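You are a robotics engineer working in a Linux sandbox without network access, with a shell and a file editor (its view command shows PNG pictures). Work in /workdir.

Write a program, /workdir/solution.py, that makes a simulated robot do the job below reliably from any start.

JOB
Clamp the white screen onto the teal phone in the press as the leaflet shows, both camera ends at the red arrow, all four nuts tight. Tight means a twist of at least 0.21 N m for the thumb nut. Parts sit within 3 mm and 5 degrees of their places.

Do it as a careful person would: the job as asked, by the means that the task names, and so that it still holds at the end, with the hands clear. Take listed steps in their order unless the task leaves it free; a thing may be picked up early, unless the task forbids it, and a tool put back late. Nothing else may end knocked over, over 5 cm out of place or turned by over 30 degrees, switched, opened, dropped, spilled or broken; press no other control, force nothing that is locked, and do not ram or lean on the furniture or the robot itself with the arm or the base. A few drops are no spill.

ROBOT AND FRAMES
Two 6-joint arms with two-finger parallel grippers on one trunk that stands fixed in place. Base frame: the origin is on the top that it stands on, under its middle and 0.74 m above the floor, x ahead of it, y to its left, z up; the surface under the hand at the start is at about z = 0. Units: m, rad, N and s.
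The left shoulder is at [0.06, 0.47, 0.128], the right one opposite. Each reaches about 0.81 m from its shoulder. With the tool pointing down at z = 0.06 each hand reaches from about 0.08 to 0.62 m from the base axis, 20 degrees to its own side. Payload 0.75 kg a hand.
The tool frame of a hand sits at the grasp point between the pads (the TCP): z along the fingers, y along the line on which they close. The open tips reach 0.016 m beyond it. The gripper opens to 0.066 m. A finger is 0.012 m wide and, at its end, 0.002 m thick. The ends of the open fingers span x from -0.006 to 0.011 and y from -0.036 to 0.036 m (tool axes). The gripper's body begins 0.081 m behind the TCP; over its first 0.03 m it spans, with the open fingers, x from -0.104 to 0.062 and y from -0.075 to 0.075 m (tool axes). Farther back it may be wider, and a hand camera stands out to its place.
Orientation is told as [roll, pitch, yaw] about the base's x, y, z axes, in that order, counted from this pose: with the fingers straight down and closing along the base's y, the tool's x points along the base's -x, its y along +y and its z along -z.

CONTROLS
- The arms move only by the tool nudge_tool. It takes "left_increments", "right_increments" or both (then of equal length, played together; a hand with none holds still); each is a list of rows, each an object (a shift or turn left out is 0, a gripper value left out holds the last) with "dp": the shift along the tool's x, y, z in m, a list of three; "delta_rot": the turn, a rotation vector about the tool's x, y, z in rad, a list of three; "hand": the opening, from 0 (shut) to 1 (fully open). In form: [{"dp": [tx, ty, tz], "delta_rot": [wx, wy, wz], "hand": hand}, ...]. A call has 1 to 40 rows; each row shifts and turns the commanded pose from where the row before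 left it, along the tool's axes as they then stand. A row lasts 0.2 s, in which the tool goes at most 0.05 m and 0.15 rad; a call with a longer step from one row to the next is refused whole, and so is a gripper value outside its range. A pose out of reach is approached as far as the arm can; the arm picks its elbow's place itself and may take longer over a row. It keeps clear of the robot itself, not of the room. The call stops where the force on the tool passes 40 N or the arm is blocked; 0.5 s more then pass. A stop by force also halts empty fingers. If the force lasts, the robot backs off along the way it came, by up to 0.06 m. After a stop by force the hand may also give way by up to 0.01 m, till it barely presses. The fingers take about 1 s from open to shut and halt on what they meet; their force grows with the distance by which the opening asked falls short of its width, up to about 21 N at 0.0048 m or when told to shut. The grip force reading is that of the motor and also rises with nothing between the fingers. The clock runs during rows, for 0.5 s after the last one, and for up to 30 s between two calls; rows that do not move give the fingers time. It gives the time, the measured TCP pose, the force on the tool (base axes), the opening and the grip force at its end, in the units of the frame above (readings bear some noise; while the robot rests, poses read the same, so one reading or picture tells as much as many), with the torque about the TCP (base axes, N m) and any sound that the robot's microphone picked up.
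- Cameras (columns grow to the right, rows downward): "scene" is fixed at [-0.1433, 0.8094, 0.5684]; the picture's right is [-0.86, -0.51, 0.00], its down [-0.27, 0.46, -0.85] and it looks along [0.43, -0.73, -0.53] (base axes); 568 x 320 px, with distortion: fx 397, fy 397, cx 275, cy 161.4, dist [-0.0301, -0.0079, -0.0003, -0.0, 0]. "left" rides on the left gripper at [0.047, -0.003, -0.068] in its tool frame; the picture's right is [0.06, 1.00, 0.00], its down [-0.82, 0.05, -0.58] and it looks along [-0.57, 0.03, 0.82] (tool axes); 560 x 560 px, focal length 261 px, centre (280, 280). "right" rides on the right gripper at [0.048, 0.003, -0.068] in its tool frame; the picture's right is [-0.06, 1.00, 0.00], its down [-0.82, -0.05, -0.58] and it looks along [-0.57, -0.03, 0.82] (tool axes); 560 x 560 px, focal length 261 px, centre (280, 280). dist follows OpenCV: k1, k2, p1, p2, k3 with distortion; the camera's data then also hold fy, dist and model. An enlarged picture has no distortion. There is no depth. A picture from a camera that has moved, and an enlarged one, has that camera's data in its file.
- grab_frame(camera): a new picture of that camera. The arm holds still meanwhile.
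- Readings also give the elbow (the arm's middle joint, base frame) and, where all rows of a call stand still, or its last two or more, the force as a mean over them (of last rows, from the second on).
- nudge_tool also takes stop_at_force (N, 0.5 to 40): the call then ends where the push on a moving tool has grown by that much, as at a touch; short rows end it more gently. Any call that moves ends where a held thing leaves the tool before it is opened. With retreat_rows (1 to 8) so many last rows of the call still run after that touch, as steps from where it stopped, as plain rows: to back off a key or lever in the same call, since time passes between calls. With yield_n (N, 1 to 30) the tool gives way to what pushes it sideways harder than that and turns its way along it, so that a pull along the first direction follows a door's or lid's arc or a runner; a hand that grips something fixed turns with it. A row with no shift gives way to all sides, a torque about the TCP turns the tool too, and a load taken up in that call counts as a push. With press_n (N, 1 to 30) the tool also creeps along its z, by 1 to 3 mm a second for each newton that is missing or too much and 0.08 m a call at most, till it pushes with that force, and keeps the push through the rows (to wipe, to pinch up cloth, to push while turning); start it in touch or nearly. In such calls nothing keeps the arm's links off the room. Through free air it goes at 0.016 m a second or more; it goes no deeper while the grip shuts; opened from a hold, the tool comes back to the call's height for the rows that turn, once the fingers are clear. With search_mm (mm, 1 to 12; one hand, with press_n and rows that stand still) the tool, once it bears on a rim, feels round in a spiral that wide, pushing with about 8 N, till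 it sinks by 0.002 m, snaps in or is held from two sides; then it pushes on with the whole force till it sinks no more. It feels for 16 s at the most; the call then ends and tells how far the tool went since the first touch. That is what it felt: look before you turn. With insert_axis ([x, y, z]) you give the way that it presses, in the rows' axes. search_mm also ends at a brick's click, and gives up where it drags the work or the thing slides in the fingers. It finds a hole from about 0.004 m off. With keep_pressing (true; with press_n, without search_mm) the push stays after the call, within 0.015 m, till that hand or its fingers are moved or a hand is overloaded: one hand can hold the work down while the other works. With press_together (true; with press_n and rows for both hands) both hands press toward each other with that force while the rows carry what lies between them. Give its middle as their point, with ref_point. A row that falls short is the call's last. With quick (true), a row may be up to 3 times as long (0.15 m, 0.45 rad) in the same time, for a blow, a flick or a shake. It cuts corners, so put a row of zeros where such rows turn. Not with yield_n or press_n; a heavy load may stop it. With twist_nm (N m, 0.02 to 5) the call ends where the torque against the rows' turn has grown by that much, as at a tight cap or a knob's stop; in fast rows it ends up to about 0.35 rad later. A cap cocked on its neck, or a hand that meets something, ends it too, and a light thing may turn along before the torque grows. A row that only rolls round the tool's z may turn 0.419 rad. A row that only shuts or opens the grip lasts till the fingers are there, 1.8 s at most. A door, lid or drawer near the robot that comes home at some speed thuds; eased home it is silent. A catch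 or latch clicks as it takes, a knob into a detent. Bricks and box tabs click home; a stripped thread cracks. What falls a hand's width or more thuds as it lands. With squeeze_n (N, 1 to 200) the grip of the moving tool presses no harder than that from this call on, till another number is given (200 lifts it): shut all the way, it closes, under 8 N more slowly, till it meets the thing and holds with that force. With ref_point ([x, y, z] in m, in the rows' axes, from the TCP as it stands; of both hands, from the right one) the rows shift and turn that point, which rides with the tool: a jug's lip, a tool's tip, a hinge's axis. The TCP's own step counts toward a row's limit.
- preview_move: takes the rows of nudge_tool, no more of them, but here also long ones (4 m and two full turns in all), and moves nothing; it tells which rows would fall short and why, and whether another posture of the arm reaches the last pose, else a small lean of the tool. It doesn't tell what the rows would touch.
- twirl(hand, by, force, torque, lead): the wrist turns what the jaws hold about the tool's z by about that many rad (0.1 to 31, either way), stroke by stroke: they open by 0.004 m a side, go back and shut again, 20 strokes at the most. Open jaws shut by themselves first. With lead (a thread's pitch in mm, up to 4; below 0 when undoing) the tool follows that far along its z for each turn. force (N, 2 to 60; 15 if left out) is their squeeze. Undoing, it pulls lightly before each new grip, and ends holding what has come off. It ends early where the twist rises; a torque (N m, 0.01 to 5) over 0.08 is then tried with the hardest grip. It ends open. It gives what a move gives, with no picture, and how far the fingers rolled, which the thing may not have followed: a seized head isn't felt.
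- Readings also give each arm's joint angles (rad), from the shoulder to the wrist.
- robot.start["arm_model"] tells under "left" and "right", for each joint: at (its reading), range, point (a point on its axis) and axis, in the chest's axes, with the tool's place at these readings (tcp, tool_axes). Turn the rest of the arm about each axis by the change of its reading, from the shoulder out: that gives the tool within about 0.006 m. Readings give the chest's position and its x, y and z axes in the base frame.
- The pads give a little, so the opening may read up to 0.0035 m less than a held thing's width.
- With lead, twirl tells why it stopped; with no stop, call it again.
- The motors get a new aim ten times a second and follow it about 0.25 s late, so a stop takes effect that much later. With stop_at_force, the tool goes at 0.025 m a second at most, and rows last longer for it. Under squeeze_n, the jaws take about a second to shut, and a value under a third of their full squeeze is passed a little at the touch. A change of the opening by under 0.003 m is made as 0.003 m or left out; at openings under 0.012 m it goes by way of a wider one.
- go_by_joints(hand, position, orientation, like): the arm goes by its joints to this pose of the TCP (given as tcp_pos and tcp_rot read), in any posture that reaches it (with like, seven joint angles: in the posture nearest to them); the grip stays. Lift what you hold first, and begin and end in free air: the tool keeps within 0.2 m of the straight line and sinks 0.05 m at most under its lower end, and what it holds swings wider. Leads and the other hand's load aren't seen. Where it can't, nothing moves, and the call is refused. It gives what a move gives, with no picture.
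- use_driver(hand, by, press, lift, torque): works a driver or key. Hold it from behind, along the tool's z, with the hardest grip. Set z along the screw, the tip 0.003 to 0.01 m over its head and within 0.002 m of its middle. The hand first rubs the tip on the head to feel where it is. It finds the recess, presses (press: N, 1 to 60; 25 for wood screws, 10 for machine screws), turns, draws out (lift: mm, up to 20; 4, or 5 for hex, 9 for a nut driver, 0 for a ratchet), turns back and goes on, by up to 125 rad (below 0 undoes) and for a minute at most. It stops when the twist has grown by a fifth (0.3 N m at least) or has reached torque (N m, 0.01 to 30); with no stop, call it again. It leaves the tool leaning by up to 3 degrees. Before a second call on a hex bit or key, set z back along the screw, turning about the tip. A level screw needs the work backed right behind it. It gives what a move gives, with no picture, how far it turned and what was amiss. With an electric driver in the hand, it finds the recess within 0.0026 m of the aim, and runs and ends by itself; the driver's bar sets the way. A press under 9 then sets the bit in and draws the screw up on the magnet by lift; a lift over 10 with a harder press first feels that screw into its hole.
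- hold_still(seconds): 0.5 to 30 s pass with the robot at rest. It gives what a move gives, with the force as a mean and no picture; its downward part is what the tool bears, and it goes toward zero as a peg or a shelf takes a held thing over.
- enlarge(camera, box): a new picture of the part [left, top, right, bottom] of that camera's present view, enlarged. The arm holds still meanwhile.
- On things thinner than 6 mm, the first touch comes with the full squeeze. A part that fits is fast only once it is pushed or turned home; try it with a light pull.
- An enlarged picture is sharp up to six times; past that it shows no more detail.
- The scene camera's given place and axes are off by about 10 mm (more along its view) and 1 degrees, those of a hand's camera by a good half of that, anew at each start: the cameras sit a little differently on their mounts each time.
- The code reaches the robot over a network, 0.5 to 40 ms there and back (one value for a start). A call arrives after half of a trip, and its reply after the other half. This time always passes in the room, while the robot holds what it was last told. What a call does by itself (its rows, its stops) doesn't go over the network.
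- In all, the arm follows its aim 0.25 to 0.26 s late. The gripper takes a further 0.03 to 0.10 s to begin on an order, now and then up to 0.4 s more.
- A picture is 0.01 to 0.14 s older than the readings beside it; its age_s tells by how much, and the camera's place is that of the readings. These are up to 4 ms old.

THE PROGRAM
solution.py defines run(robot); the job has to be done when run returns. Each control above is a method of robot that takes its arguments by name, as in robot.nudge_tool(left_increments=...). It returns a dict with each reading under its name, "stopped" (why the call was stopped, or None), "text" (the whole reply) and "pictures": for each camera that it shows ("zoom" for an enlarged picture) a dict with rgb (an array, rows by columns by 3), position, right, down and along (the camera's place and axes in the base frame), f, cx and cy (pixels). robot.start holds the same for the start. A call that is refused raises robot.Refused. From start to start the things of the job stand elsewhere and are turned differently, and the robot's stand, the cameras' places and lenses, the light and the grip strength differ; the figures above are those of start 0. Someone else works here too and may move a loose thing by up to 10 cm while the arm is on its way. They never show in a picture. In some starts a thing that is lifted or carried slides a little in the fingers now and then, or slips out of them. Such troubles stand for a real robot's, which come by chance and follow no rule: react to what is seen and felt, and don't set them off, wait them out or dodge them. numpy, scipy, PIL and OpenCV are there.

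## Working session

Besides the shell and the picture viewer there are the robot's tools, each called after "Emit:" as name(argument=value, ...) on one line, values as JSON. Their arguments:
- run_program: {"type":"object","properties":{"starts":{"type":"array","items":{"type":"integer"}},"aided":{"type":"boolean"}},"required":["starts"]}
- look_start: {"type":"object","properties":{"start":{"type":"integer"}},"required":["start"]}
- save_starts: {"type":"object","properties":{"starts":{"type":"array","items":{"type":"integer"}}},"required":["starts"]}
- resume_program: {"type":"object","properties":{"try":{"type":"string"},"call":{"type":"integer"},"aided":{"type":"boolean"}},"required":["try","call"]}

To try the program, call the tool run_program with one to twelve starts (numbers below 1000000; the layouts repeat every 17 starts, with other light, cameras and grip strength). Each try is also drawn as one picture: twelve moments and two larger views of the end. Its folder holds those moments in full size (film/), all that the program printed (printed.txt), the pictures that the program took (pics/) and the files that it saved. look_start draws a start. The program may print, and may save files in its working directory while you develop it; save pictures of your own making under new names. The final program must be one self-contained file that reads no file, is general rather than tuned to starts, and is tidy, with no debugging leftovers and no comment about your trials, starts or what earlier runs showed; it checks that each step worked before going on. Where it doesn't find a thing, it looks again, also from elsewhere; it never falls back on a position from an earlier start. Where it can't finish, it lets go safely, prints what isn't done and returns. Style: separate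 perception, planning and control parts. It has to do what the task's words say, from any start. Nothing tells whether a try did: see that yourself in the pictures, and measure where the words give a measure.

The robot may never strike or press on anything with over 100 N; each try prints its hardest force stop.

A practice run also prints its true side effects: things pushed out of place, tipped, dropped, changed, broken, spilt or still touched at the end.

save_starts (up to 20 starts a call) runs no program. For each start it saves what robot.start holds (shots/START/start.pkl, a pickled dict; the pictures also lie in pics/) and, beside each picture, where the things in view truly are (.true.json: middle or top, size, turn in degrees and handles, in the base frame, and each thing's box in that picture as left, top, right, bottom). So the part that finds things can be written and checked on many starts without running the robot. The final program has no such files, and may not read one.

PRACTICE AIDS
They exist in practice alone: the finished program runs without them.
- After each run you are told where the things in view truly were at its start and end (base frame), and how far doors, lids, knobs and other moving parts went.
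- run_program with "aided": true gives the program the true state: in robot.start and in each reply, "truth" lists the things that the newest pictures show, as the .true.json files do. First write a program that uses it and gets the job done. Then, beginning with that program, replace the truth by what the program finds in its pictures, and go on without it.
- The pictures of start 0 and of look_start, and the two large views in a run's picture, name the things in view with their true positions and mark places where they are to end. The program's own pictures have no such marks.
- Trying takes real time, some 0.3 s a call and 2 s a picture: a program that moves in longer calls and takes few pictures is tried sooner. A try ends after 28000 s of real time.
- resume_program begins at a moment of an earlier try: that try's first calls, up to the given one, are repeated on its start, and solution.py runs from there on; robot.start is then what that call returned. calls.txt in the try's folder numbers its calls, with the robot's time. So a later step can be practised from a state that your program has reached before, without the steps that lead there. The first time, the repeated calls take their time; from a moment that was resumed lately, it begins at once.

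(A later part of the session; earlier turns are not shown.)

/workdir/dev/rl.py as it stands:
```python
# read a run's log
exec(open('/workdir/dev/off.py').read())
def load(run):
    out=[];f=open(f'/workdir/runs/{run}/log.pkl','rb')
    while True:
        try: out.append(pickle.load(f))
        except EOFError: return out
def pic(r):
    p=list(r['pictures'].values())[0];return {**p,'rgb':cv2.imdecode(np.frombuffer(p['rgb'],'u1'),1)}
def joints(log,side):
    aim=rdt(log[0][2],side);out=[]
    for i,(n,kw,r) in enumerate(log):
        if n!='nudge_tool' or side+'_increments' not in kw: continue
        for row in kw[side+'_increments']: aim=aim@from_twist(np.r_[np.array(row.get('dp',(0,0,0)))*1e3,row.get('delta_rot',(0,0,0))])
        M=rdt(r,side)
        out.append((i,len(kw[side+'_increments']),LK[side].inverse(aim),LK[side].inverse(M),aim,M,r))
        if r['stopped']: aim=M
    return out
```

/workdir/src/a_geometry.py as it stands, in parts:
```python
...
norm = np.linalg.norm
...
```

```bash
cd /workdir && grep -l twirl runs/*/calls.txt; grep -l twirl dev/*.py; cat dev/n2.py; cat runs/024_start16/out.txt | cut -c1-170 | head -150
```

```text
runs/020_start5/calls.txt


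def _setup(job, side, ck_nut=None):
    arm = job.arm = job.arms[side]
    arm.read(arm.robot.start); arm.take_aim_as_reached()
    job.parked.discard(side)
    world = job.world
    nut = world.loose(NUT)[0]
    press = job.calibration.press()
    nut.seat = min(seats_of(NUT), key=lambda s: norm((press @ s - arm.tool())[:2, 3]))
    nut.hold = None
    return arm, nut


def _nutyaw(job, nut):
    place = job.world.sight_nut(job.look(transform(job.world.place_of(nut), NUT.outline)), nut)
    return place


def _grip(job, nut, dx, dz, start=-0.5):
    arm = job.arm
    arm.set_gap(NUT_OPEN)
    arm.roll(start - arm.q[5])
    for k in range(6):
        place = _nutyaw(job, nut)
        target = min((place @ g @ pose((-dx, 0, -dz)) for g in grasps(NUT, 0)), key=lambda t: abs(arm.joints(t)[5] - start))
        miss = (inv(target) @ arm.tool())[:3, 3]
        if abs(miss[0]) < 0.8 and abs(miss[1]) < 1.5 and abs(miss[2]) < 1.0:
            break
        arm.glide(target, 4.0); arm.relax()
    arm.roll(arm.joints(target)[5] - arm.q[5])
    local = (inv(arm.tool()) @ place)[:3, 3]
    arm.set_gap(0, squeeze_n=200)
    note("GRIP nut x %.1f y %.1f tips %.1f" % (local[0], local[1], local[2] - FINGER_TIP), "yaw %.1f" % (np.degrees(yaw_of(place)) % 30), "gap %.1f" % arm.gap, "looks", k + 1)


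def _end(job, nut, what):
    arm = job.arm
    arm.relax(); arm.set_gap(NUT_OPEN)
    place = _nutyaw(job, nut)
    arm.robot.grab_frame(camera="scene"); arm.send([{}])
    note("END", what, "yaw %.1f" % (np.degrees(yaw_of(place)) % 30), "x %.1f" % (inv(arm.tool()) @ place)[0, 3], truth("nut", place[:3, 3]))


def _steps(arm, steps, n=1):
    out = []
    for s in steps:
        arm.roll(s)
        out.append("%.3f/%.2f/%.1f" % (arm.q[5], arm.twist(n), arm.gap))
    note(" ".join(out))


def _main(job):
    arm, nut = _setup(job, "right")
    _grip(job, nut, 0, 0, -1.7)
    for k in range(40):
        arm.roll(0.1)
        if arm.twist() > 0.15 and arm.twist(3) > 0.15:
            break
    _end(job, nut, "snug")
    for dx, dz, steps in ((2, -1.5, [0.04] * 14), (4, -1.5, [0.04] * 14), (2, -1.5, [0.2] * 3), (0, 0, [0.2] * 3), (2, -1.5, [0.6]), (2, 0, [0.1] * 6)):
        _grip(job, nut, dx, dz)
        _steps(arm, steps)
        _end(job, nut, (dx, dz, steps[0]))
        if steps[0] == 0.1:
            break
        _grip(job, nut, 2, -1.5)
        _steps(arm, [-0.3, -0.25])
        _end(job, nut, "undone")
    _grip(job, nut, 2, -1.5)
    for k in range(30):
        arm.roll(0.015)
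        if arm.twist(2) > 0.24:
            break
    for k in range(3):
        _steps(arm, [-0.005] * 10, 3)
        _steps(arm, [0.005] * 10, 3)
    arm.relax(); arm.set_gap(NUT_OPEN)
    _steps(arm, [0.02] * 2 + [-0.005] * 8, 3)
    _steps(arm, [0.005] * 8, 3)
[677 1142s] GRIP nut x 0.2 y 0.2 tips 3.1 yaw 23.3 gap 25.4 looks 2
[719 1178s] END snug yaw 9.9 x 1.6 [(array([310., -43.,  57.]), -79.0, 0, [0.049, 0.064])]
[729 1186s] GRIP nut x 2.4 y -1.2 tips 1.0 yaw 9.9 gap 26.2 looks 2
[743 1199s] -0.400/-0.04/25.9 -0.362/0.04/25.4 -0.330/0.07/25.1 -0.307/0.27/25.1 -0.267/0.32/25.1 -0.227/0.36/25.1 -0.195/0.47/25.4 -0.156/0.35/25.4 -0.117/0.47/25.7 -0.0
[749 1203s] END (2, -1.5, 0.04) yaw 1.5 x -1.4 [(array([310., -43.,  57.]), -88.0, 0, [0.049, 0.064])]
[771 1220s] GRIP nut x 2.4 y 0.4 tips 1.7 yaw 1.4 gap 26.2 looks 5
[773 1222s] -0.587/-0.19/27.0 -0.847/-0.01/25.9
[779 1226s] END undone yaw 1.5 x 3.7 [(array([310., -43.,  57.]), -88.0, 0, [0.049, 0.064])]
[807 1247s] GRIP nut x 2.6 y -0.4 tips 1.3 yaw 1.6 gap 26.2 looks 6
[821 1260s] -0.263/0.00/25.9 -0.221/0.01/25.4 -0.192/0.12/25.4 -0.163/0.33/25.4 -0.125/0.37/25.4 -0.092/0.41/25.7 -0.043/0.34/25.9 -0.010/0.39/26.2 0.029/0.32/26.5 0.073/
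[827 1264s] END (4, -1.5, 0.04) yaw 0.5 x 1.9 [(array([310., -43.,  57.]), -89.0, 0, [0.049, 0.064])]
[841 1275s] GRIP nut x 1.6 y -0.4 tips 2.4 yaw 0.6 gap 26.2 looks 3
[843 1277s] -0.571/-0.18/27.0 -0.830/-0.06/25.9
[849 1281s] END undone yaw 0.8 x 1.4 [(array([310., -43.,  57.]), -88.0, 0, [0.049, 0.064])]
[855 1286s] GRIP nut x 0.6 y -1.0 tips 2.7 yaw 0.7 gap 25.9 looks 1
[858 1289s] -0.101/0.39/25.4 0.096/0.38/26.7 0.301/0.30/26.5
[864 1293s] END (2, -1.5, 0.2) yaw 0.3 x -4.5 [(array([310., -43.,  57.]), -89.0, 0, [0.049, 0.064])]
[874 1301s] GRIP nut x 2.4 y 0.3 tips 2.5 yaw 0.4 gap 26.2 looks 2
[876 1303s] -0.570/-0.16/27.0 -0.827/0.02/25.9
[882 1307s] END undone yaw 0.6 x 3.7 [(array([310., -43.,  57.]), -89.0, 0, [0.049, 0.064])]
[896 1318s] GRIP nut x -0.7 y -0.1 tips 3.1 yaw 0.7 gap 25.9 looks 3
[899 1320s] -0.111/0.35/25.4 0.084/0.39/26.7 0.298/0.23/26.5
[905 1324s] END (0, 0, 0.2) yaw 0.4 x -4.4 [(array([310., -43.,  57.]), -89.0, 0, [0.049, 0.064])]
[927 1341s] GRIP nut x 1.4 y 0.4 tips 2.2 yaw 0.3 gap 26.2 looks 5
[929 1343s] -0.564/-0.19/27.0 -0.828/-0.03/25.9
[935 1347s] END undone yaw 0.3 x 0.2 [(array([310., -43.,  57.]), -89.0, 0, [0.049, 0.064])]
[949 1358s] GRIP nut x 1.4 y 0.0 tips 2.8 yaw 0.5 gap 26.2 looks 3
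[950 1359s] 0.306/0.18/27.0
[956 1363s] END (2, -1.5, 0.6) yaw 0.5 x -0.2 [(array([310., -43.,  57.]), -89.0, 0, [0.049, 0.064])]
[984 1385s] GRIP nut x 2.4 y -0.0 tips 2.3 yaw 0.7 gap 26.2 looks 6
[986 1387s] -0.574/-0.16/27.0 -0.838/0.05/25.9
[992 1391s] END undone yaw 0.7 x 2.0 [(array([310., -43.,  57.]), -88.0, 0, [0.049, 0.064])]
[998 1396s] GRIP nut x 1.4 y -1.4 tips 2.6 yaw 0.7 gap 26.2 looks 1
[1004 1401s] -0.189/0.14/25.1 -0.110/0.41/25.4 -0.003/0.34/26.2 0.089/0.40/26.7 0.191/0.35/27.0 0.304/0.20/26.5
[1010 1405s] END (2, 0, 0.1) yaw 29.9 x -4.7 [(array([310., -43.,  57.]), -89.0, 0, [0.049, 0.064])]
[1020 1414s] GRIP nut x 2.6 y 0.1 tips 2.4 yaw 29.7 gap 26.2 looks 2
[1072 1456s] -0.122/0.20/25.4 -0.121/0.10/25.4 -0.121/0.09/25.4 -0.121/0.01/25.4 -0.121/-0.10/25.4 -0.124/-0.07/25.4 -0.126/-0.08/25.4 -0.135/-0.15/25.4 -0.138/-0.08/25.4
[1102 1480s] -0.147/0.01/25.4 -0.147/0.01/25.4 -0.147/0.12/25.4 -0.147/0.11/25.4 -0.141/0.16/25.4 -0.139/0.16/25.4 -0.137/0.20/25.4 -0.132/0.28/25.4 -0.127/0.20/25.4 -0.1
[1132 1503s] -0.124/0.18/25.4 -0.124/0.13/25.4 -0.124/0.09/25.4 -0.124/0.02/25.4 -0.125/-0.08/25.4 -0.127/-0.09/25.4 -0.128/-0.11/25.4 -0.137/-0.15/25.4 -0.140/-0.10/25.4
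[1162 1527s] -0.149/0.00/25.4 -0.149/0.01/25.4 -0.149/0.11/25.4 -0.146/0.10/25.4 -0.146/0.20/25.4 -0.143/0.17/25.4 -0.141/0.21/25.4 -0.134/0.26/25.4 -0.130/0.19/25.4 -0.1
[1192 1551s] -0.118/0.13/25.4 -0.118/0.11/25.4 -0.118/-0.00/25.4 -0.120/0.03/25.4 -0.121/-0.11/25.4 -0.124/-0.06/25.4 -0.129/-0.15/25.4 -0.134/-0.09/25.4 -0.139/-0.14/25.
[1222 1575s] -0.145/-0.06/25.4 -0.145/-0.01/25.4 -0.145/0.13/25.4 -0.145/0.10/25.4 -0.144/0.20/25.4 -0.142/0.20/25.4 -0.140/0.21/25.4 -0.132/0.26/25.4 -0.127/0.21/25.4 -0
[1254 1600s] -0.111/0.03/40.2 -0.087/0.02/40.2 -0.088/0.01/40.2 -0.094/-0.01/40.2 -0.095/-0.01/40.2 -0.104/-0.02/40.2 -0.110/-0.01/40.2 -0.110/-0.02/40.2 -0.118/0.01/40.2
[1278 1619s] -0.125/-0.02/40.2 -0.117/0.02/40.2 -0.117/0.01/40.2 -0.113/0.02/40.2 -0.106/0.04/40.2 -0.102/0.02/40.2 -0.096/0.01/40.2 -0.090/0.03/40.2
[1278 1619s] end; real 1065 s, cpu 17 s
```

```bash
cd /workdir && cat tmp/o.sh tmp/p.py tmp/d6.py tmp/tr.py dev/ck.py; ls dev tmp
```

```text
#!/bin/bash
# o.sh RUN first last [grep]
grep -v "ODD nudge_tool None" /workdir/runs/$1/out.txt | awk -F'[][ ]' -v a=$2 -v b=$3 '$2>=a && $2<=b' | grep -E "${4:-.}" | sed 's/array//g;s/  */ /g;s/(the readings.*//;s/; the commanded.*//' | cut -c1-140
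# p.py RUN side first last: true-ish tool pose, force
exec(open('/workdir/dev/ck.py').read())
run,side,a,b=sys.argv[1],sys.argv[2],int(sys.argv[3]),int(sys.argv[4]);job=job_before(run,a);prev=None
for c in range(a,b+1):
    n,kw,r=entry(run,c)
    if n!='nudge_tool' or side+'_increments' not in kw or (len(kw[side+'_increments'])==1 and len(sys.argv)<6): continue
    q=LK[side].inverse(rdt(r,side));T=job.calibration.tool(side,q)
    B=[(np.round(np.array(t['centre'][:2])*1e3),t['yaw']) for t in r.get('truth',[]) if 'base' in t['name']]
    print(c,len(kw[side+'_increments']),T[:3,3].round(1),'tilt',np.degrees(T[:2,2]).round(1),'yaw %.0f'%np.degrees(yaw_of(T)),'bend %.2f'%(q[2]-.196),'gap %.1f'%(r[side+'_finger_gap']*1e3),r[side+'_wrist_force'],*B)
exec(open('/workdir/dev/rl.py').read())
log=load(sys.argv[1]);J=joints(log,sys.argv[2]);prev=None
np.set_printoptions(precision=1)
for i,n,a,q,A,M,r in J:
    if prev and int(sys.argv[3])<=i<=int(sys.argv[4]) and (n>1 or abs(q-prev[1]).max()>0.002): print('%3d %2d'%(i,n),'daim',' '.join('%6.1f'%x for x in (a-prev[0])*1e3),'| dq',' '.join('%6.1f'%x for x in (q-prev[1])*1e3),'| lead',' '.join('%5.1f'%x for x in (a-q)*1e3),'|',(A-M)[:3,3],r[sys.argv[2]+'_wrist_force'])
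    prev=a,q
# tr.py RUN name first last : truth changes
exec(open('/workdir/dev/ck.py').read())
run,name,a,b=sys.argv[1],sys.argv[2],int(sys.argv[3]),int(sys.argv[4]);prev=None
for c in range(a,b+1):
    n,kw,r=entry(run,c)
    T=[(np.round(np.array(t['centre'])*1e3).astype(int).tolist(),t['yaw'],t['tilt'],t['foot_top_z']) for t in r.get('truth',[]) if name in t['name']]
    if T and T!=prev: print(c,n,T); prev=T
exec(open('/workdir/dev/rl.py').read())
exec(open('/workdir/dev/hooks.py').read())
def job_at(run,n): return load_job(open(f'/workdir/runs/{run}/ck_{n}.pkl','rb').read(),None)
import re
_logs={}
def offset(run):
    m=re.findall(r'_RESUME = \((\d+)',open(f'/workdir/runs/{run}/solution.py').read());return int(m[0]) if m else 0
def entry(run,call):
    if run not in _logs: _logs.clear();_logs[run]=load(run),offset(run)
    log,off=_logs[run];return log[min(call-off,len(log)-1)]
def view_at(run,call,world=None):
    while entry(run,call)[0] not in('grab_frame','enlarge'): call-=1
    n,kw,r=entry(run,call);a=kw['camera'];k=call
    while a+'_tcp_pos' not in entry(run,k)[2]: k-=1
    p=entry(run,k)[2];v=View(pic(r),a,LK[a].inverse(rdt(p,a)),p[a+'_finger_gap']*1e3)
    return world.prepare(v) if world else v
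def job_before(run,call):
    ns=sorted(int(re.findall(r'ck_(\d+)',f)[0]) for f in glob.glob(f'/workdir/runs/{run}/ck_*.pkl'))
    return job_at(run,max([n for n in ns if n<=call] or ns[:1]))
dev:
bundle.py
cal9.py
ck.py
e1.py
e2.py
e3.py
e4.py
e5.py
e6.py
e7.py
ed.py
hooks.py
kin0.py
lib0.py
n1.py
n2.py
off.py
rl.py
vis0.py
x1.py

tmp:
a.png
a1.py
a10.py
a11.py
a12.py
a13.py
a2.py
a3.py
a4.py
a5.py
a6.py
a7.py
a8.py
a9.py
b.png
b1.py
b2.py
b3.py
b4.py
b5.py
c1.py
c2.py
c3.py
d1.py
d2.py
d3.py
d4.py
d5.py
d6.py
fits.pkl
fr.py
m.py
mem.py
mon.txt
mont.py
n9.py
o.sh
p.py
p1.py
p2.py
p3.py
p4.py
plot.py
poses.pkl
res.py
scene0.png
scene1.png
t.py
tr.py
v.py
```

```bash
cd /workdir && grep -n twirl runs/020_start5/calls.txt | cut -c1-220; grep -iE "twirl|twist" runs/020_start5/out.txt | cut -c1-330 | head -60; sed -n '/^def _main/,$p' runs/020_start5/solution.py | tail -70 | cut -c1-200
```

```text
524:524 745.3 s twirl
527:527 783.5 s twirl
530:530 869.6 s twirl
533:533 899.7 s twirl
536:536 937.6 s twirl
539:539 990.0 s twirl
542:542 1084.3 s twirl
545:545 1162.7 s twirl
548:548 1169.8 s twirl
[524 745s] twirl [  -0.97    0.1    10.95   -2.41    1.28 -118.8 ] [(array([185., -79.,  62.]), -41.0, 0, [0.054, 0.069])] [-2.1, -3.6, 0.7] [-0.17, 0.2, -0.01] [1.25 0.27 1.72 0.03 1.15 2.11] 60.1
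[527 784s] twirl [  -1.57    0.21   10.04   -2.36    1.33 -117.94] [(array([185., -79.,  61.]), -25.0, 0, [0.053, 0.068])] [2.2, 5.3, 1.8] [-0.31, 0.05, 0.07] [1.25 0.27 1.73 0.03 1.14 2.09] 63.5
[530 870s] twirl [   0.41    2.13   -0.61   -4.56    1.89 -174.79] [(array([185., -79.,  60.]), -20.0, 0, [0.052, 0.067])] [0.2, 2.3, 7.5] [-0.28, -0.01, -0.01] [1.24 0.29 1.73 0.05 1.12 3.07] 66.0
[533 900s] ODD twirl the arm has no room for the strokes ['stopped: the arm has no room for the strokes']
[533 900s] twirl [  -0.76    0.71    3.     -5.1     1.39 -154.14] [(array([185., -79.,  59.]), -55.0, 0, [0.052, 0.067])] [2.9, 8.2, 2.8] [-0.27, 0.12, 0.06] [1.24 0.29 1.72 0.06 1.14 2.7 ] 26.0
[536 938s] twirl [  -1.17   -0.37    0.5    -4.59    0.99 -154.  ] [(array([185., -79.,  58.]), -59.0, 0, [0.051, 0.066])] [2.0, 1.8, -0.7] [0.3, -0.02, -0.04] [1.24 0.29 1.73 0.05 1.14 2.71] 40.6
[539 990s] twirl [  -0.86   -0.38    0.69   -5.24    1.18 -160.68] [(array([185., -79.,  57.]), -66.0, 0, [0.049, 0.064])] [1.6, 3.8, 1.9] [-0.14, 0.1, 0.04] [1.24 0.29 1.73 0.06 1.14 2.82] 39.4
[542 1084s] ODD twirl the twist at the wrist rose to the torque asked for ['stopped: the twist at the wrist rose to the torque asked for']
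[542 1084s] ['right_mean force: [-0.84, -1.21, 1.88]', 'fingers rolled: 2.112', 'strokes: 4', 'stopped: the twist at the wrist rose to the torque asked for']
[542 1084s] twirl [  -1.25   -1.09   -0.02   -5.37    2.04 -112.29] [(array([185., -79.,  56.]), 142.0, 0, [0.049, 0.064])] [-0.9, -2.0, 1.0] [-0.28, 0.19, -0.01] [1.23 0.3  1.72 0.07 1.15 1.96] 66.0
[545 1163s] twirl [   5.44   11.48    1.91   -6.81   -0.26 -153.29] [(array([185., -79.,  57.]), 133.0, 0, [0.049, 0.064])] [-4.4, -8.5, -0.9] [-0.08, -0.07, 0.01] [1.23 0.35 1.64 0.06 1.2  2.68] 65.7
[548 1170s] ODD twirl the jaws are shut, and hold nothing ['stopped: the jaws are shut, and hold nothing']
[548 1170s] twirl [  -1.07   18.45    3.61   -7.2     1.44 -152.93] [(array([185., -79.,  57.]), 133.0, 0, [0.049, 0.064])] [-6.0, -2.3, -2.8] [0.37, -0.18, -0.01] [1.24 0.35 1.63 0.08 1.19 2.68] 0.0
def _main(job):
    job.work()


def run(robot):
    _STATE["out"] = open("out.txt", "w")
    robot = _Recorder(robot)
    began = time.time()
    try:
        if _RESUME:
            _STATE["calls"] = _RESUME[0]
            job = load_job(zlib.decompress(base64.b64decode(_RESUME[1])), robot)
        else:
            job = Job(robot)
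        _main(job)
    except Exception:
        note(traceback.format_exc())
        print(traceback.format_exc().strip().split("\n")[-1])
    note("end; real %.0f s, cpu %.0f s" % (time.time() - began, time.process_time()))


def truth(name, near=None):
    T = [t for t in _STATE.get("truth", []) if name in t["name"]]
    if near is not None:
        T.sort(key=lambda t: norm(np.array(t["centre"]) * 1e3 - near))
    return [(np.array(t["centre"]) * 1e3, t["yaw"], t["tilt"], t["foot_top_z"]) for t in T[:1]]


def brief(r):
    return [l for l in r["text"].split("\n") if not l.startswith(("left", "right_tcp", "right_joint", "right_elbow", "right_wrist", "right_f", "right_g", "chest", "time"))]


def _main(job):
    arm = job.arm = job.arms["right"]
    world, cal = job.world, job.calibration
    job.planner.failures = []
    part = world.fitted(PLATE)[0]
    part.seat = seats_of(PLATE)[0]
    try:
        job.settle(part)
    except Trouble as t:
        note(t)
        job.recover()
    job.fit_all(PLATE)
    note(truth("plate"))
    plan = job.planner.fitting(world.loose(NUT), world.free_seats(NUT), ("right",))
    note("PLAN", plan.cost, plan.goal[:3, 3])
    job.use("right")
    assert job.take(plan)
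    target = job.line_up(plan.seat)
    top = plan.goal[:3, 3]
    checkpoint(job)
    arm.glide(raised(target, 9 - 5), 3.0, touching=True)
    note("down", error(arm.tool(), target), truth("nut", top), arm.reply["right_wrist_force"], arm.q)
    job.look()
    for k in range(9):
        r = arm.robot.twirl(hand="right", by=6.28, force=15, lead=1.25, torque=0.26)
        arm.read(r)
        note(r["text"].replace("\n", "|") if k == 0 else brief(r))
        note("twirl", error(arm.tool(), target), truth("nut", top), r["right_wrist_force"], r["right_ft_torque"], arm.q, arm.gap)
        job.look()
_RESUME = (456, b'eJy0vQdYVd3SJoiKoogJUTAjgqCYFYzsjaIEUSQoICaigCB4CGYUkCg5KUmiZCRHgXOmqyb05Bx7cp6enKcn9bzrsMP57v/fv2/388x3n/t9CvvstVatqrfeqlW1Tv7a6E1WVlYJ6XHZ2c63M+MNVmHHCgxr8gxrPaLX4xdZmfGZOYZ1KevCoj
```

```bash
cd /workdir && cat tmp/fr.py; timeout 500 python tmp/fr.py 2>&1 | tail -40; cat tmp/res.py; ls shots | head -30; ls runs/023_start12 runs/023_start16 | grep ck_ | tr '\n' ' '
```

```text
exec(open('/workdir/dev/rl.py').read())
import gc
for run in sys.argv[1:]:
    log=[];f=open(f'/workdir/runs/{run}/log.pkl','rb')
    while True:
        try: n,kw,r=pickle.load(f);r['pictures']={};log.append((n,kw,r))
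        except EOFError: break
    for side in ('left','right'):
        J=[j for j in joints(log,side) if j[2] is not None and j[3] is not None]
        out=[]
        for k,gi in ((0,None),(1,0),(2,1),(3,2),(4,3),(5,None)):
            ev=[]
            for a,b in zip(J,J[1:]):
                dq=b[3][k]-a[3][k]
                if b[6]['stopped']: ev.append(None);continue
                if b[1]>1 and b[1]<9 and .02<abs(dq)<.35 and b[6][side+'_finger_gap']>.03 and b[5][2,3]>40:
                    ev.append((np.sign(dq),(b[2]-b[3])[k],abs(LK[side].gravity_torques(b[3])[gi]) if gi is not None else 0,b[0]))
            D=np.array([((a[1]-b[1])*a[0]/2,(a[2]+b[2])/2) for a,b in zip(ev,ev[1:]) if a and b and a[0]!=b[0] and b[3]-a[3]<12]).reshape(-1,2)
            if len(D)<6: out.append('j%d -'%(k+1));continue
            s='j%d n%d %.1f+-%.1f'%(k+1,len(D),np.median(D[:,0])*1e3,1.48e3*np.median(abs(D[:,0]-np.median(D[:,0]))))
            if k in(1,2):
                o=np.argsort(D[:,1]);s+=' ['+' '.join('%.1f:%.0f'%(np.median(D[p,1]),1e3*np.median(D[p,0])) for p in np.array_split(o,3))+']'
            out.append(s)
        print(run[4:],side[0],' | '.join(out))
exec(open('/workdir/dev/ck.py').read())
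NAMES={'corner block':'block','silicone pad':'pad','phone':'phone body','bezel':'bezel','screen':'touch','cushion':'cushion','sleeve':'sleeve','pressure plate':'plate'}
for run in sys.argv[2:]:
    print('==',run)
    for l in open(f'/workdir/runs/{run}/out.txt'):
        m=re.match(r'\[(\d+) \d+s\] RESULT (.*?) (sup.*|None.*)',l)
        if not m or not re.search(sys.argv[1],m[2]): continue
        c=int(m[1]);r=entry(run,c)[2];side='left' if entry(run,c)[1].get('camera')=='left' else 'right'
        tcp=np.array(entry(run,c-1)[2][side+'_tcp_pos'])
        T=sorted([t for t in r.get('truth',[]) if NAMES[m[2]] in t['name']],key=lambda t:norm(np.array(t['centre'])-tcp))
        print(c,m[2][:8],m[3],[(t['tilt'],t['foot_top_z']) for t in T[:1]])
0
1
10
11
12
13
14
15
16
2
3
4
5
6
7
8
9
ck_1080.pkl ck_126.pkl ck_157.pkl ck_199.pkl ck_242.pkl ck_282.pkl ck_311.pkl ck_340.pkl ck_371.pkl ck_400.pkl ck_431.pkl ck_463.pkl ck_493.pkl ck_524.pkl ck_591.pkl ck_63.pkl ck_760.pkl ck_911.pkl ck_932.pkl ck_95.pkl ck_129.pkl ck_1397.pkl ck_168.pkl ck_233.pkl ck_263.pkl ck_296.pkl ck_448.pkl ck_478.pkl ck_509.pkl ck_541.pkl ck_573.pkl ck_60.pkl ck_603.pkl ck_635.pkl ck_667.pkl ck_93.pkl 
```

```bash
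cd /workdir && timeout 550 python tmp/fr.py 023_start3 023_start9 023_start12 023_start16 023_start8 2>&1 | tail -40; timeout 300 python tmp/res.py . 023_start3 023_start9 023_start12 023_start16 023_start8 | sed 's/  */ /g' | cut -c1-130
```

```text
start3 l j1 - | j2 - | j3 n17 5.1+-3.2 [3.7:7 3.9:4 4.1:5] | j4 - | j5 n20 3.4+-2.4 | j6 -
start3 r j1 - | j2 - | j3 n11 6.6+-2.1 [3.6:7 3.9:8 4.0:2] | j4 - | j5 n11 3.0+-2.4 | j6 n6 6.5+-1.1
start9 l j1 - | j2 n11 17.7+-5.9 [4.1:14 6.4:18 8.1:24] | j3 n25 7.8+-3.5 [3.6:8 3.8:9 4.0:7] | j4 - | j5 n26 4.8+-3.0 | j6 -
start9 r j1 - | j2 n12 18.4+-2.8 [4.7:17 6.7:18 8.1:22] | j3 n9 6.9+-2.4 [3.4:8 3.5:1 3.8:7] | j4 - | j5 n9 1.9+-2.9 | j6 n9 6.2+-2.2
start12 l j1 - | j2 n17 17.5+-5.2 [5.5:13 7.8:19 9.1:16] | j3 n21 7.2+-5.6 [3.5:7 3.8:7 3.9:6] | j4 - | j5 n24 3.8+-3.7 | j6 -
start12 r j1 - | j2 - | j3 - | j4 - | j5 - | j6 -
start16 l j1 - | j2 n7 15.2+-4.6 [3.1:11 5.9:17 8.2:17] | j3 n28 8.2+-3.2 [3.5:8 4.0:8 4.1:10] | j4 - | j5 n29 4.6+-1.8 | j6 n9 4.1+-4.0
start16 r j1 - | j2 - | j3 n8 7.2+-4.7 [4.0:8 4.1:4 4.1:7] | j4 - | j5 n8 2.6+-3.4 | j6 -
start8 l j1 - | j2 n10 16.4+-3.7 [4.5:11 5.6:17 8.0:19] | j3 n12 5.9+-3.1 [3.4:5 3.6:7 3.8:6] | j4 - | j5 n13 2.8+-2.6 | j6 -
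start8 r j1 - | j2 - | j3 - | j4 - | j5 - | j6 -
== 023_start3
99 corner b sup 0.96 col 1.00 seen 0.85 [ 0.41 -0.14 0.87 -0.08 -0.15 -0.11] [(0, [0.012, 0.036])]
130 corner b sup 0.97 col 1.00 seen 0.84 [ 0.24 -0.76 0.82 -0.15 0. 0.24] [(0, [0.012, 0.036])]
159 corner b sup 0.92 col 1.00 seen 0.87 [-0.32 0.74 1.08 -0.01 0.37 -0.21] [(0, [0.012, 0.036])]
188 corner b sup 0.99 col 1.00 seen 0.89 [ 0.57 -0.18 0.75 -0.08 -0.32 0.08] [(0, [0.012, 0.036])]
221 silicone sup 0.97 col 1.00 seen 0.76 [ 0.41 -1.04 9.49 -6.42 -5.76 0.02] [(8, [0.018, 0.039])]
228 silicone sup 1.00 col 1.00 seen 0.50 [ 0.62 -0.19 0.16 0.3 0.01 -0.34] [(0, [0.018, 0.022])]
260 phone sup 0.89 col 1.00 seen 0.83 [-0.47 -0.8 -0.93 -0.95 1.12 -0.12] [(0, [0.022, 0.029])]
292 bezel sup 0.82 col 0.94 seen 0.46 [ 0.56 0.82 -0.21 -2.63 4.18 -0.24] [(0, [0.029, 0.03])]
322 screen sup 0.88 col 0.87 seen 0.79 [-0.09 -0.43 -0.5 -0.21 0.67 -0.13] [(0, [0.03, 0.033])]
352 cushion sup 1.00 col 1.00 seen 0.82 [-0.86 0.67 0.3 -0.4 -0.22 -0.11] [(0, [0.033, 0.039])]
385 sleeve sup 0.95 col 1.00 seen 0.74 [0.98 0.81 2.09 0.37 0.21 0. ] [(0, [0.018, 0.039])]
417 sleeve sup 0.98 col 1.00 seen 0.74 [-0.08 0.61 1.34 0.31 -0.33 0. ] [(0, [0.018, 0.039])]
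448 sleeve sup 0.98 col 1.00 seen 0.75 [-0.2 -0.55 1.53 0.09 0.33 -0. ] [(0, [0.018, 0.039])]
483 sleeve sup 0.89 col 1.00 seen 0.81 [-0.96 0.69 2.85 -0.35 0.01 0. ] [(0, [0.018, 0.039])]
516 pressure sup 1.00 col 1.00 seen 0.73 [ 0.83 -0.66 -0.23 0.25 0.11 -0.1 ] [(0, [0.039, 0.079])]
== 023_start9
99 corner b sup 0.93 col 1.00 seen 0.75 [-0.32 -0.26 0.77 0.17 0.17 0.19] [(0, [0.012, 0.036])]
131 corner b sup 0.92 col 1.00 seen 0.78 [-0.03 -0.35 0.82 0.01 0.43 0.11] [(0, [0.012, 0.036])]
161 corner b sup 0.94 col 1.00 seen 0.89 [ 0.35 -0.13 1.09 0.05 -0.05 -0.1 ] [(0, [0.012, 0.036])]
211 corner b sup 0.92 col 1.00 seen 0.77 [ 0.12 -0.14 0.8 0.08 0.36 0.52] [(0, [0.012, 0.036])]
273 silicone sup 1.00 col 1.00 seen 0.74 [-0.52 0.25 0.27 -0.07 -0.13 -0.13] [(0, [0.018, 0.022])]
304 phone sup 0.89 col 1.00 seen 0.87 [ 0.68 -0.06 -0.86 -0.37 -0.41 -0.14] [(0, [0.022, 0.029])]
335 bezel sup 0.70 col 0.78 seen 0.74 [ 1.28 -0.44 3.83 3.27 10.57 -0.61] [(0, [0.029, 0.03])]
342 bezel sup 0.84 col 1.00 seen 0.48 [ 0.03 0.18 -0.91 -0.7 0.58 -0.1 ] [(0, [0.029, 0.03])]
374 screen sup 1.00 col 1.00 seen 0.85 [-0.53 0.3 -0.61 -0.05 0.11 0.02] [(0, [0.03, 0.033])]
403 cushion sup 1.00 col 1.00 seen 1.00 [ 0.52 0.56 -0.57 0. -0.22 -0.01] [(0, [0.033, 0.039])]
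434 sleeve sup 0.95 col 1.00 seen 0.70 [-0.23 0.59 2.16 0.26 0.01 0. ] [(0, [0.018, 0.039])]
465 sleeve sup 0.95 col 1.00 seen 0.78 [ 0.68 -0.5 1.54 0.45 0.04 -0. ] [(0, [0.018, 0.039])]
502 sleeve sup 0.95 col 1.00 seen 0.75 [ 0.17 -0.29 2.21 0.27 -0.01 0. ] [(0, [0.018, 0.039])]
534 sleeve sup 0.95 col 1.00 seen 0.79 [-0.05 -0.78 1.38 0.31 0.05 -0. ] [(0, [0.018, 0.039])]
563 pressure sup 0.97 col 1.00 seen 0.69 [ 0. -1.26 -0.59 0.25 -0.19 0.29] [(0, [0.039, 0.079])]
== 023_start12
95 corner b sup 0.92 col 1.00 seen 0.89 [ 0.13 0.19 1.23 0.03 -0.18 0.33] [(0, [0.012, 0.036])]
157 corner b sup 0.95 col 1.00 seen 0.77 [ 0.08 0.04 1.04 -0.03 -0.26 0.28] [(0, [0.012, 0.036])]
199 corner b sup 0.97 col 1.00 seen 0.78 [-0.07 0.08 0.92 -0.01 0.42 0.27] [(0, [0.012, 0.036])]
242 corner b sup 0.91 col 1.00 seen 0.78 [ 0.02 -0.15 0.75 -0.59 0.11 0.19] [(0, [0.012, 0.036])]
276 silicone sup 1.00 col 1.00 seen 0.95 [ 0.69 -2.16 8.84 -7.07 -2.43 0.14] [(8, [0.018, 0.039])]
282 silicone sup 1.00 col 1.00 seen 0.51 [ 0.52 -0.34 0.19 -0.17 -0.16 -0.22] [(0, [0.018, 0.022])]
311 phone sup 0.88 col 1.00 seen 0.87 [ 0.81 0.57 -1.14 -0.68 -1.28 0.12] [(0, [0.022, 0.029])]
340 bezel sup 0.71 col 1.00 seen 0.45 [ 0.42 -0.09 0.04 0.02 3.84 0.11] [(0, [0.029, 0.03])]
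371 screen sup 1.00 col 0.89 seen 0.85 [ 0.44 -0.28 -0.41 0.04 0.06 -0.01] [(0, [0.03, 0.033])]
400 cushion sup 1.00 col 1.00 seen 1.00 [-0.03 0.29 -0.42 0.09 -0.11 0.23] [(0, [0.033, 0.039])]
431 sleeve sup 0.95 col 1.00 seen 0.74 [ 0.36 -0.16 1.68 0.24 0.05 0. ] [(0, [0.018, 0.039])]
463 sleeve sup 0.97 col 1.00 seen 0.75 [-0.39 -0.28 1.4 -0.46 -0.26 0. ] [(0, [0.018, 0.039])]
493 sleeve sup 0.97 col 1.00 seen 0.79 [-0. 0.39 2.02 -0.39 0.26 -0. ] [(0, [0.018, 0.039])]
524 sleeve sup 0.95 col 1.00 seen 0.79 [-0.27 -0.64 2.13 0.51 0.21 0. ] [(0, [0.018, 0.039])]
556 pressure sup 0.97 col 1.00 seen 0.80 [ 0.08 3.37 4.61 0.7 -0.45 0.05] [(0, [0.044, 0.084])]
591 pressure sup 0.96 col 1.00 seen 0.63 [-0.31 0.4 -0.3 0.06 -0.05 0.03] [(0, [0.039, 0.079])]
== 023_start16
93 corner b sup 0.91 col 1.00 seen 0.77 [ 0.16 0.14 0.76 -0.49 -0.04 -0.12] [(0, [0.012, 0.036])]
129 corner b sup 0.94 col 1.00 seen 0.77 [-0.44 -0.34 0.97 -0.23 -0.19 0.45] [(0, [0.012, 0.036])]
168 corner b sup 0.97 col 1.00 seen 0.90 [-0.27 0.12 0.83 0.18 0.04 0.18] [(0, [0.012, 0.036])]
233 corner b sup 0.91 col 0.88 seen 0.83 [ 0.5 -0.18 0.92 -1.19 -0.04 0.41] [(0, [0.012, 0.036])]
263 silicone sup 0.98 col 1.00 seen 0.67 [-0.13 0.36 0.22 0.14 -0.2 0.09] [(0, [0.018, 0.022])]
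296 phone sup 0.95 col 1.00 seen 0.90 [-1.07 0.09 -1.15 0.13 -0.25 -0.16] [(0, [0.022, 0.029])]
325 bezel sup 0.75 col 0.94 seen 0.56 [-0.26 -2.34 1.77 17.6 4.2 0.81] [(0, [0.029, 0.03])]
331 bezel sup 0.82 col 1.00 seen 0.63 [ 1.06 2.13 2.01 -4.58 0.57 -0.06] [(0, [0.029, 0.03])]
338 bezel sup 0.71 col 1.00 seen 0.49 [ 1.26 -0.56 2.43 -3.36 1.98 0.73] [(0, [0.029, 0.03])]
344 bezel sup 0.59 col 1.00 seen 0.31 [-0.05 0.41 3.79 0.2 -0.98 -0.12] [(0, [0.029, 0.03])]
375 bezel sup 0.66 col 0.79 seen 0.69 [-3.5 2.59 6.26 -4.31 3.22 -0.67] [(0, [0.029, 0.03])]
409 bezel sup 0.73 col 1.00 seen 0.48 [ 0.72 1.01 2.22 -4.96 3. -0.29] [(0, [0.029, 0.03])]
416 bezel sup 0.75 col 1.00 seen 0.35 [-3.29 0.65 5.59 5.46 5.97 -0.31] [(0, [0.029, 0.03])]
448 bezel sup 0.61 col 1.00 seen 0.79 [-0.36 0.07 -0.7 -0.57 0.27 -0.09] [(0, [0.029, 0.03])]
478 screen sup 1.00 col 0.85 seen 0.85 [-0.17 0.56 -0.6 -0.1 0.11 0.01] [(0, [0.03, 0.033])]
509 cushion sup 1.00 col 1.00 seen 1.00 [ 0.22 -0.03 -0.6 -0.26 -0.16 -0.15] [(0, [0.033, 0.039])]
541 sleeve sup 0.93 col 1.00 seen 0.69 [-0.06 -0.13 1.83 -0.24 -0.02 -0. ] [(0, [0.018, 0.039])]
573 sleeve sup 0.90 col 1.00 seen 0.72 [-0.18 0.73 2.13 0.25 0.12 0. ] [(0, [0.018, 0.039])]
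603 sleeve sup 0.97 col 1.00 seen 0.78 [-0.34 -0.43 1.82 0.03 -0.26 0. ] [(0, [0.018, 0.039])]
635 sleeve sup 0.94 col 1.00 seen 0.77 [-0.51 -0.01 1.41 0.03 -0.31 -0. ] [(0, [0.018, 0.039])]
667 pressure sup 0.95 col 1.00 seen 0.66 [ 0.53 0.07 0.25 0.75 -0.19 -0.06] [(0, [0.039, 0.079])]
== 023_start8
93 corner b sup 0.91 col 1.00 seen 0.77 [-0.02 -0.35 0.64 -0.48 0.17 0.3 ] [(0, [0.012, 0.036])]
125 corner b sup 0.90 col 1.00 seen 0.78 [-0.04 0.08 0.74 0.76 0.22 -0.01] [(0, [0.012, 0.036])]
156 corner b sup 0.91 col 1.00 seen 0.78 [-0.48 0.03 0.38 0.59 -0.06 0.01] [(0, [0.012, 0.036])]
202 corner b sup 0.95 col 0.90 seen 0.70 [-0.24 0.23 1.14 0.34 1.2 -0.26] [(0, [0.012, 0.036])]
233 silicone sup 0.96 col 1.00 seen 0.67 [-0.34 0.57 0.35 0.06 -0.32 -0.09] [(0, [0.018, 0.022])]
262 phone sup 0.90 col 1.00 seen 0.87 [ 0.61 -0.67 -1.01 -0.45 -0.17 -0.11] [(0, [0.022, 0.029])]
291 bezel sup 0.82 col 1.00 seen 0.64 [-0.32 -1.33 3.27 8.11 14.24 0.37] [(0, [0.029, 0.03])]
297 bezel sup 0.86 col 1.00 seen 0.57 [-3.1 -2.53 5.47 5.12 6.24 1.68] [(0, [0.029, 0.03])]
```

```bash
cd /workdir && cat > tmp/lay.py <<'E'
import json,glob,numpy as np
for s in range(17):
    T={}
    for f in glob.glob(f'shots/{s}/pics/*.true.json'):
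        d=json.load(open(f)); d=d if isinstance(d,list) else d.get('things',d)
        for t in d: T[(t['name'],tuple(t['centre']))]=t
    T=list(T.values())
    b=[t for t in T if 'base' in t['name']][0]
    c=np.array(b['centre'][:2])*1e3;a=np.radians(b['yaw']);R=np.array([[np.cos(a),-np.sin(a)],[np.sin(a),np.cos(a)]])
    st=c+np.array([[86.1,46],[-86.1,46],[86.1,-46],[-86.1,-46]])@R.T
    d=np.minimum(np.linalg.norm(st-(60,470),axis=1),np.linalg.norm(st-(60,-470),axis=1))
    near=[]
    for t in T:
        if t is b: continue
        l=abs((np.array(t['centre'][:2])*1e3-c)@R)-(102,64)
        e=np.linalg.norm(l.clip(0))
        if e<70 or 'mat' in t['name'] or 'plate' in t['name']: near.append('%s%s %d'%(t['name'][:9],(np.array(t['centre'][:2])*1e3).round().astype(int).tolist(),e)+(' y%d'%t['yaw'] if e>=70 else ''))
    print(s,c.round(),b['yaw'],np.sort(d).round(),near)
print([t for t in T if 'mat' in t['name'] or 'base' in t['name']])
E
python tmp/lay.py | cut -c1-420
```

```text
0 [401.  31.] -96.0 [463. 508. 534. 558.] ['spacer sl[272, 35] 64', 'corner bl[426, -139] 64', 'spacer sl[383, -117] 47', 'spacer sl[474, -109] 37', 'corner bl[301, -121] 62', 'pressure [512, -318] 247 y25']
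1 [295. -46.] 107.0 [393. 468. 477. 491.] ['spacer sl[434, -97] 54', 'pressure [470, -290] 185 y-90']
2 [365. -20.] -90.0 [447. 480. 506. 535.] ['corner bl[477, -11] 48', 'corner bl[232, -17] 69', 'spacer sl[242, 57] 59', 'pressure [454, -275] 155 y-87', 'thumb nut[240, -70] 61']
3 [302. -53.] 134.0 [420. 471. 480. 512.] ['pressure [566, -398] 329 y125', 'thumb nut[330, -205] 34']
4 [392. -68.] -90.0 [426. 493. 535. 589.] ['corner bl[324, -223] 53', 'corner bl[274, -140] 54', 'spacer sl[274, 53] 57', 'corner bl[273, -206] 65', 'pressure [470, -290] 120 y-90', 'thumb nut[283, -91] 45']
5 [256. -12.] -165.0 [411. 471. 494. 524.] ['pressure [512, -380] 361 y-3', 'thumb nut[409, -24] 42']
6 [365. -30.] -90.0 [439. 488. 498. 543.] ['corner bl[369, -178] 46', 'pressure [589, -363] 281 y163']
7 [300. -32.] -5.0 [427. 476. 502. 569.] ['corner bl[440, 42] 37', 'pressure [527, -294] 230 y-173', 'thumb nut[328, -140] 41']
8 [339.  80.] -96.0 [385. 455. 520. 558.] ['spacer sl[461, -21] 67', 'pressure [461, -181] 167 y-87', 'thumb nut[235, -72] 64']
9 [236. -51.] -83.0 [357. 411. 457. 479.] ['corner bl[351, -48] 50', 'pressure [470, -290] 214 y-90']
10 [364.  68.] -110.0 [421. 505. 521. 544.] ['pressure [445, -250] 207 y-180', 'thumb nut[388, -93] 43']
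11 [361. -32.] 90.0 [435. 488. 494. 542.] ['corner bl[372, -196] 62', 'spacer sl[256, -25] 41', 'spacer sl[243, -92] 54', 'pressure [470, -290] 162 y-90']
12 [382.  61.] -72.0 [424. 461. 531. 607.] ['pressure [461, -223] 192 y-94']
13 [443. -35.] 95.0 [488. 536. 561. 592.] ['pressure [448, -282] 144 y-92', 'thumb nut[331, -117] 54']
14 [355. -71.] 91.0 [400. 464. 519. 567.] ['corner bl[235, 1] 54', 'pressure [470, -290] 127 y-90', 'thumb nut[477, -73] 57']
15 [321.  48.] 80.0 [402. 472. 485. 515.] ['spacer sl[212, -64] 36', 'spacer sl[212, 93] 51', 'pressure [452, -282] 234 y60', 'thumb nut[390, -121] 62']
16 [398.   0.] -2.0 [491. 495. 596. 603.] ['corner bl[336, 103] 36', 'pressure [441, -250] 184 y-87']
[{'name': 'press base', 'centre': [0.398, 0.0, 0.028], 'size': [0.204, 0.128, 0.056], 'yaw': -2.0, 'tilt': 0, 'foot_top_z': [0.0, 0.056], 'box': [61, 90, 228, 307]}]
```

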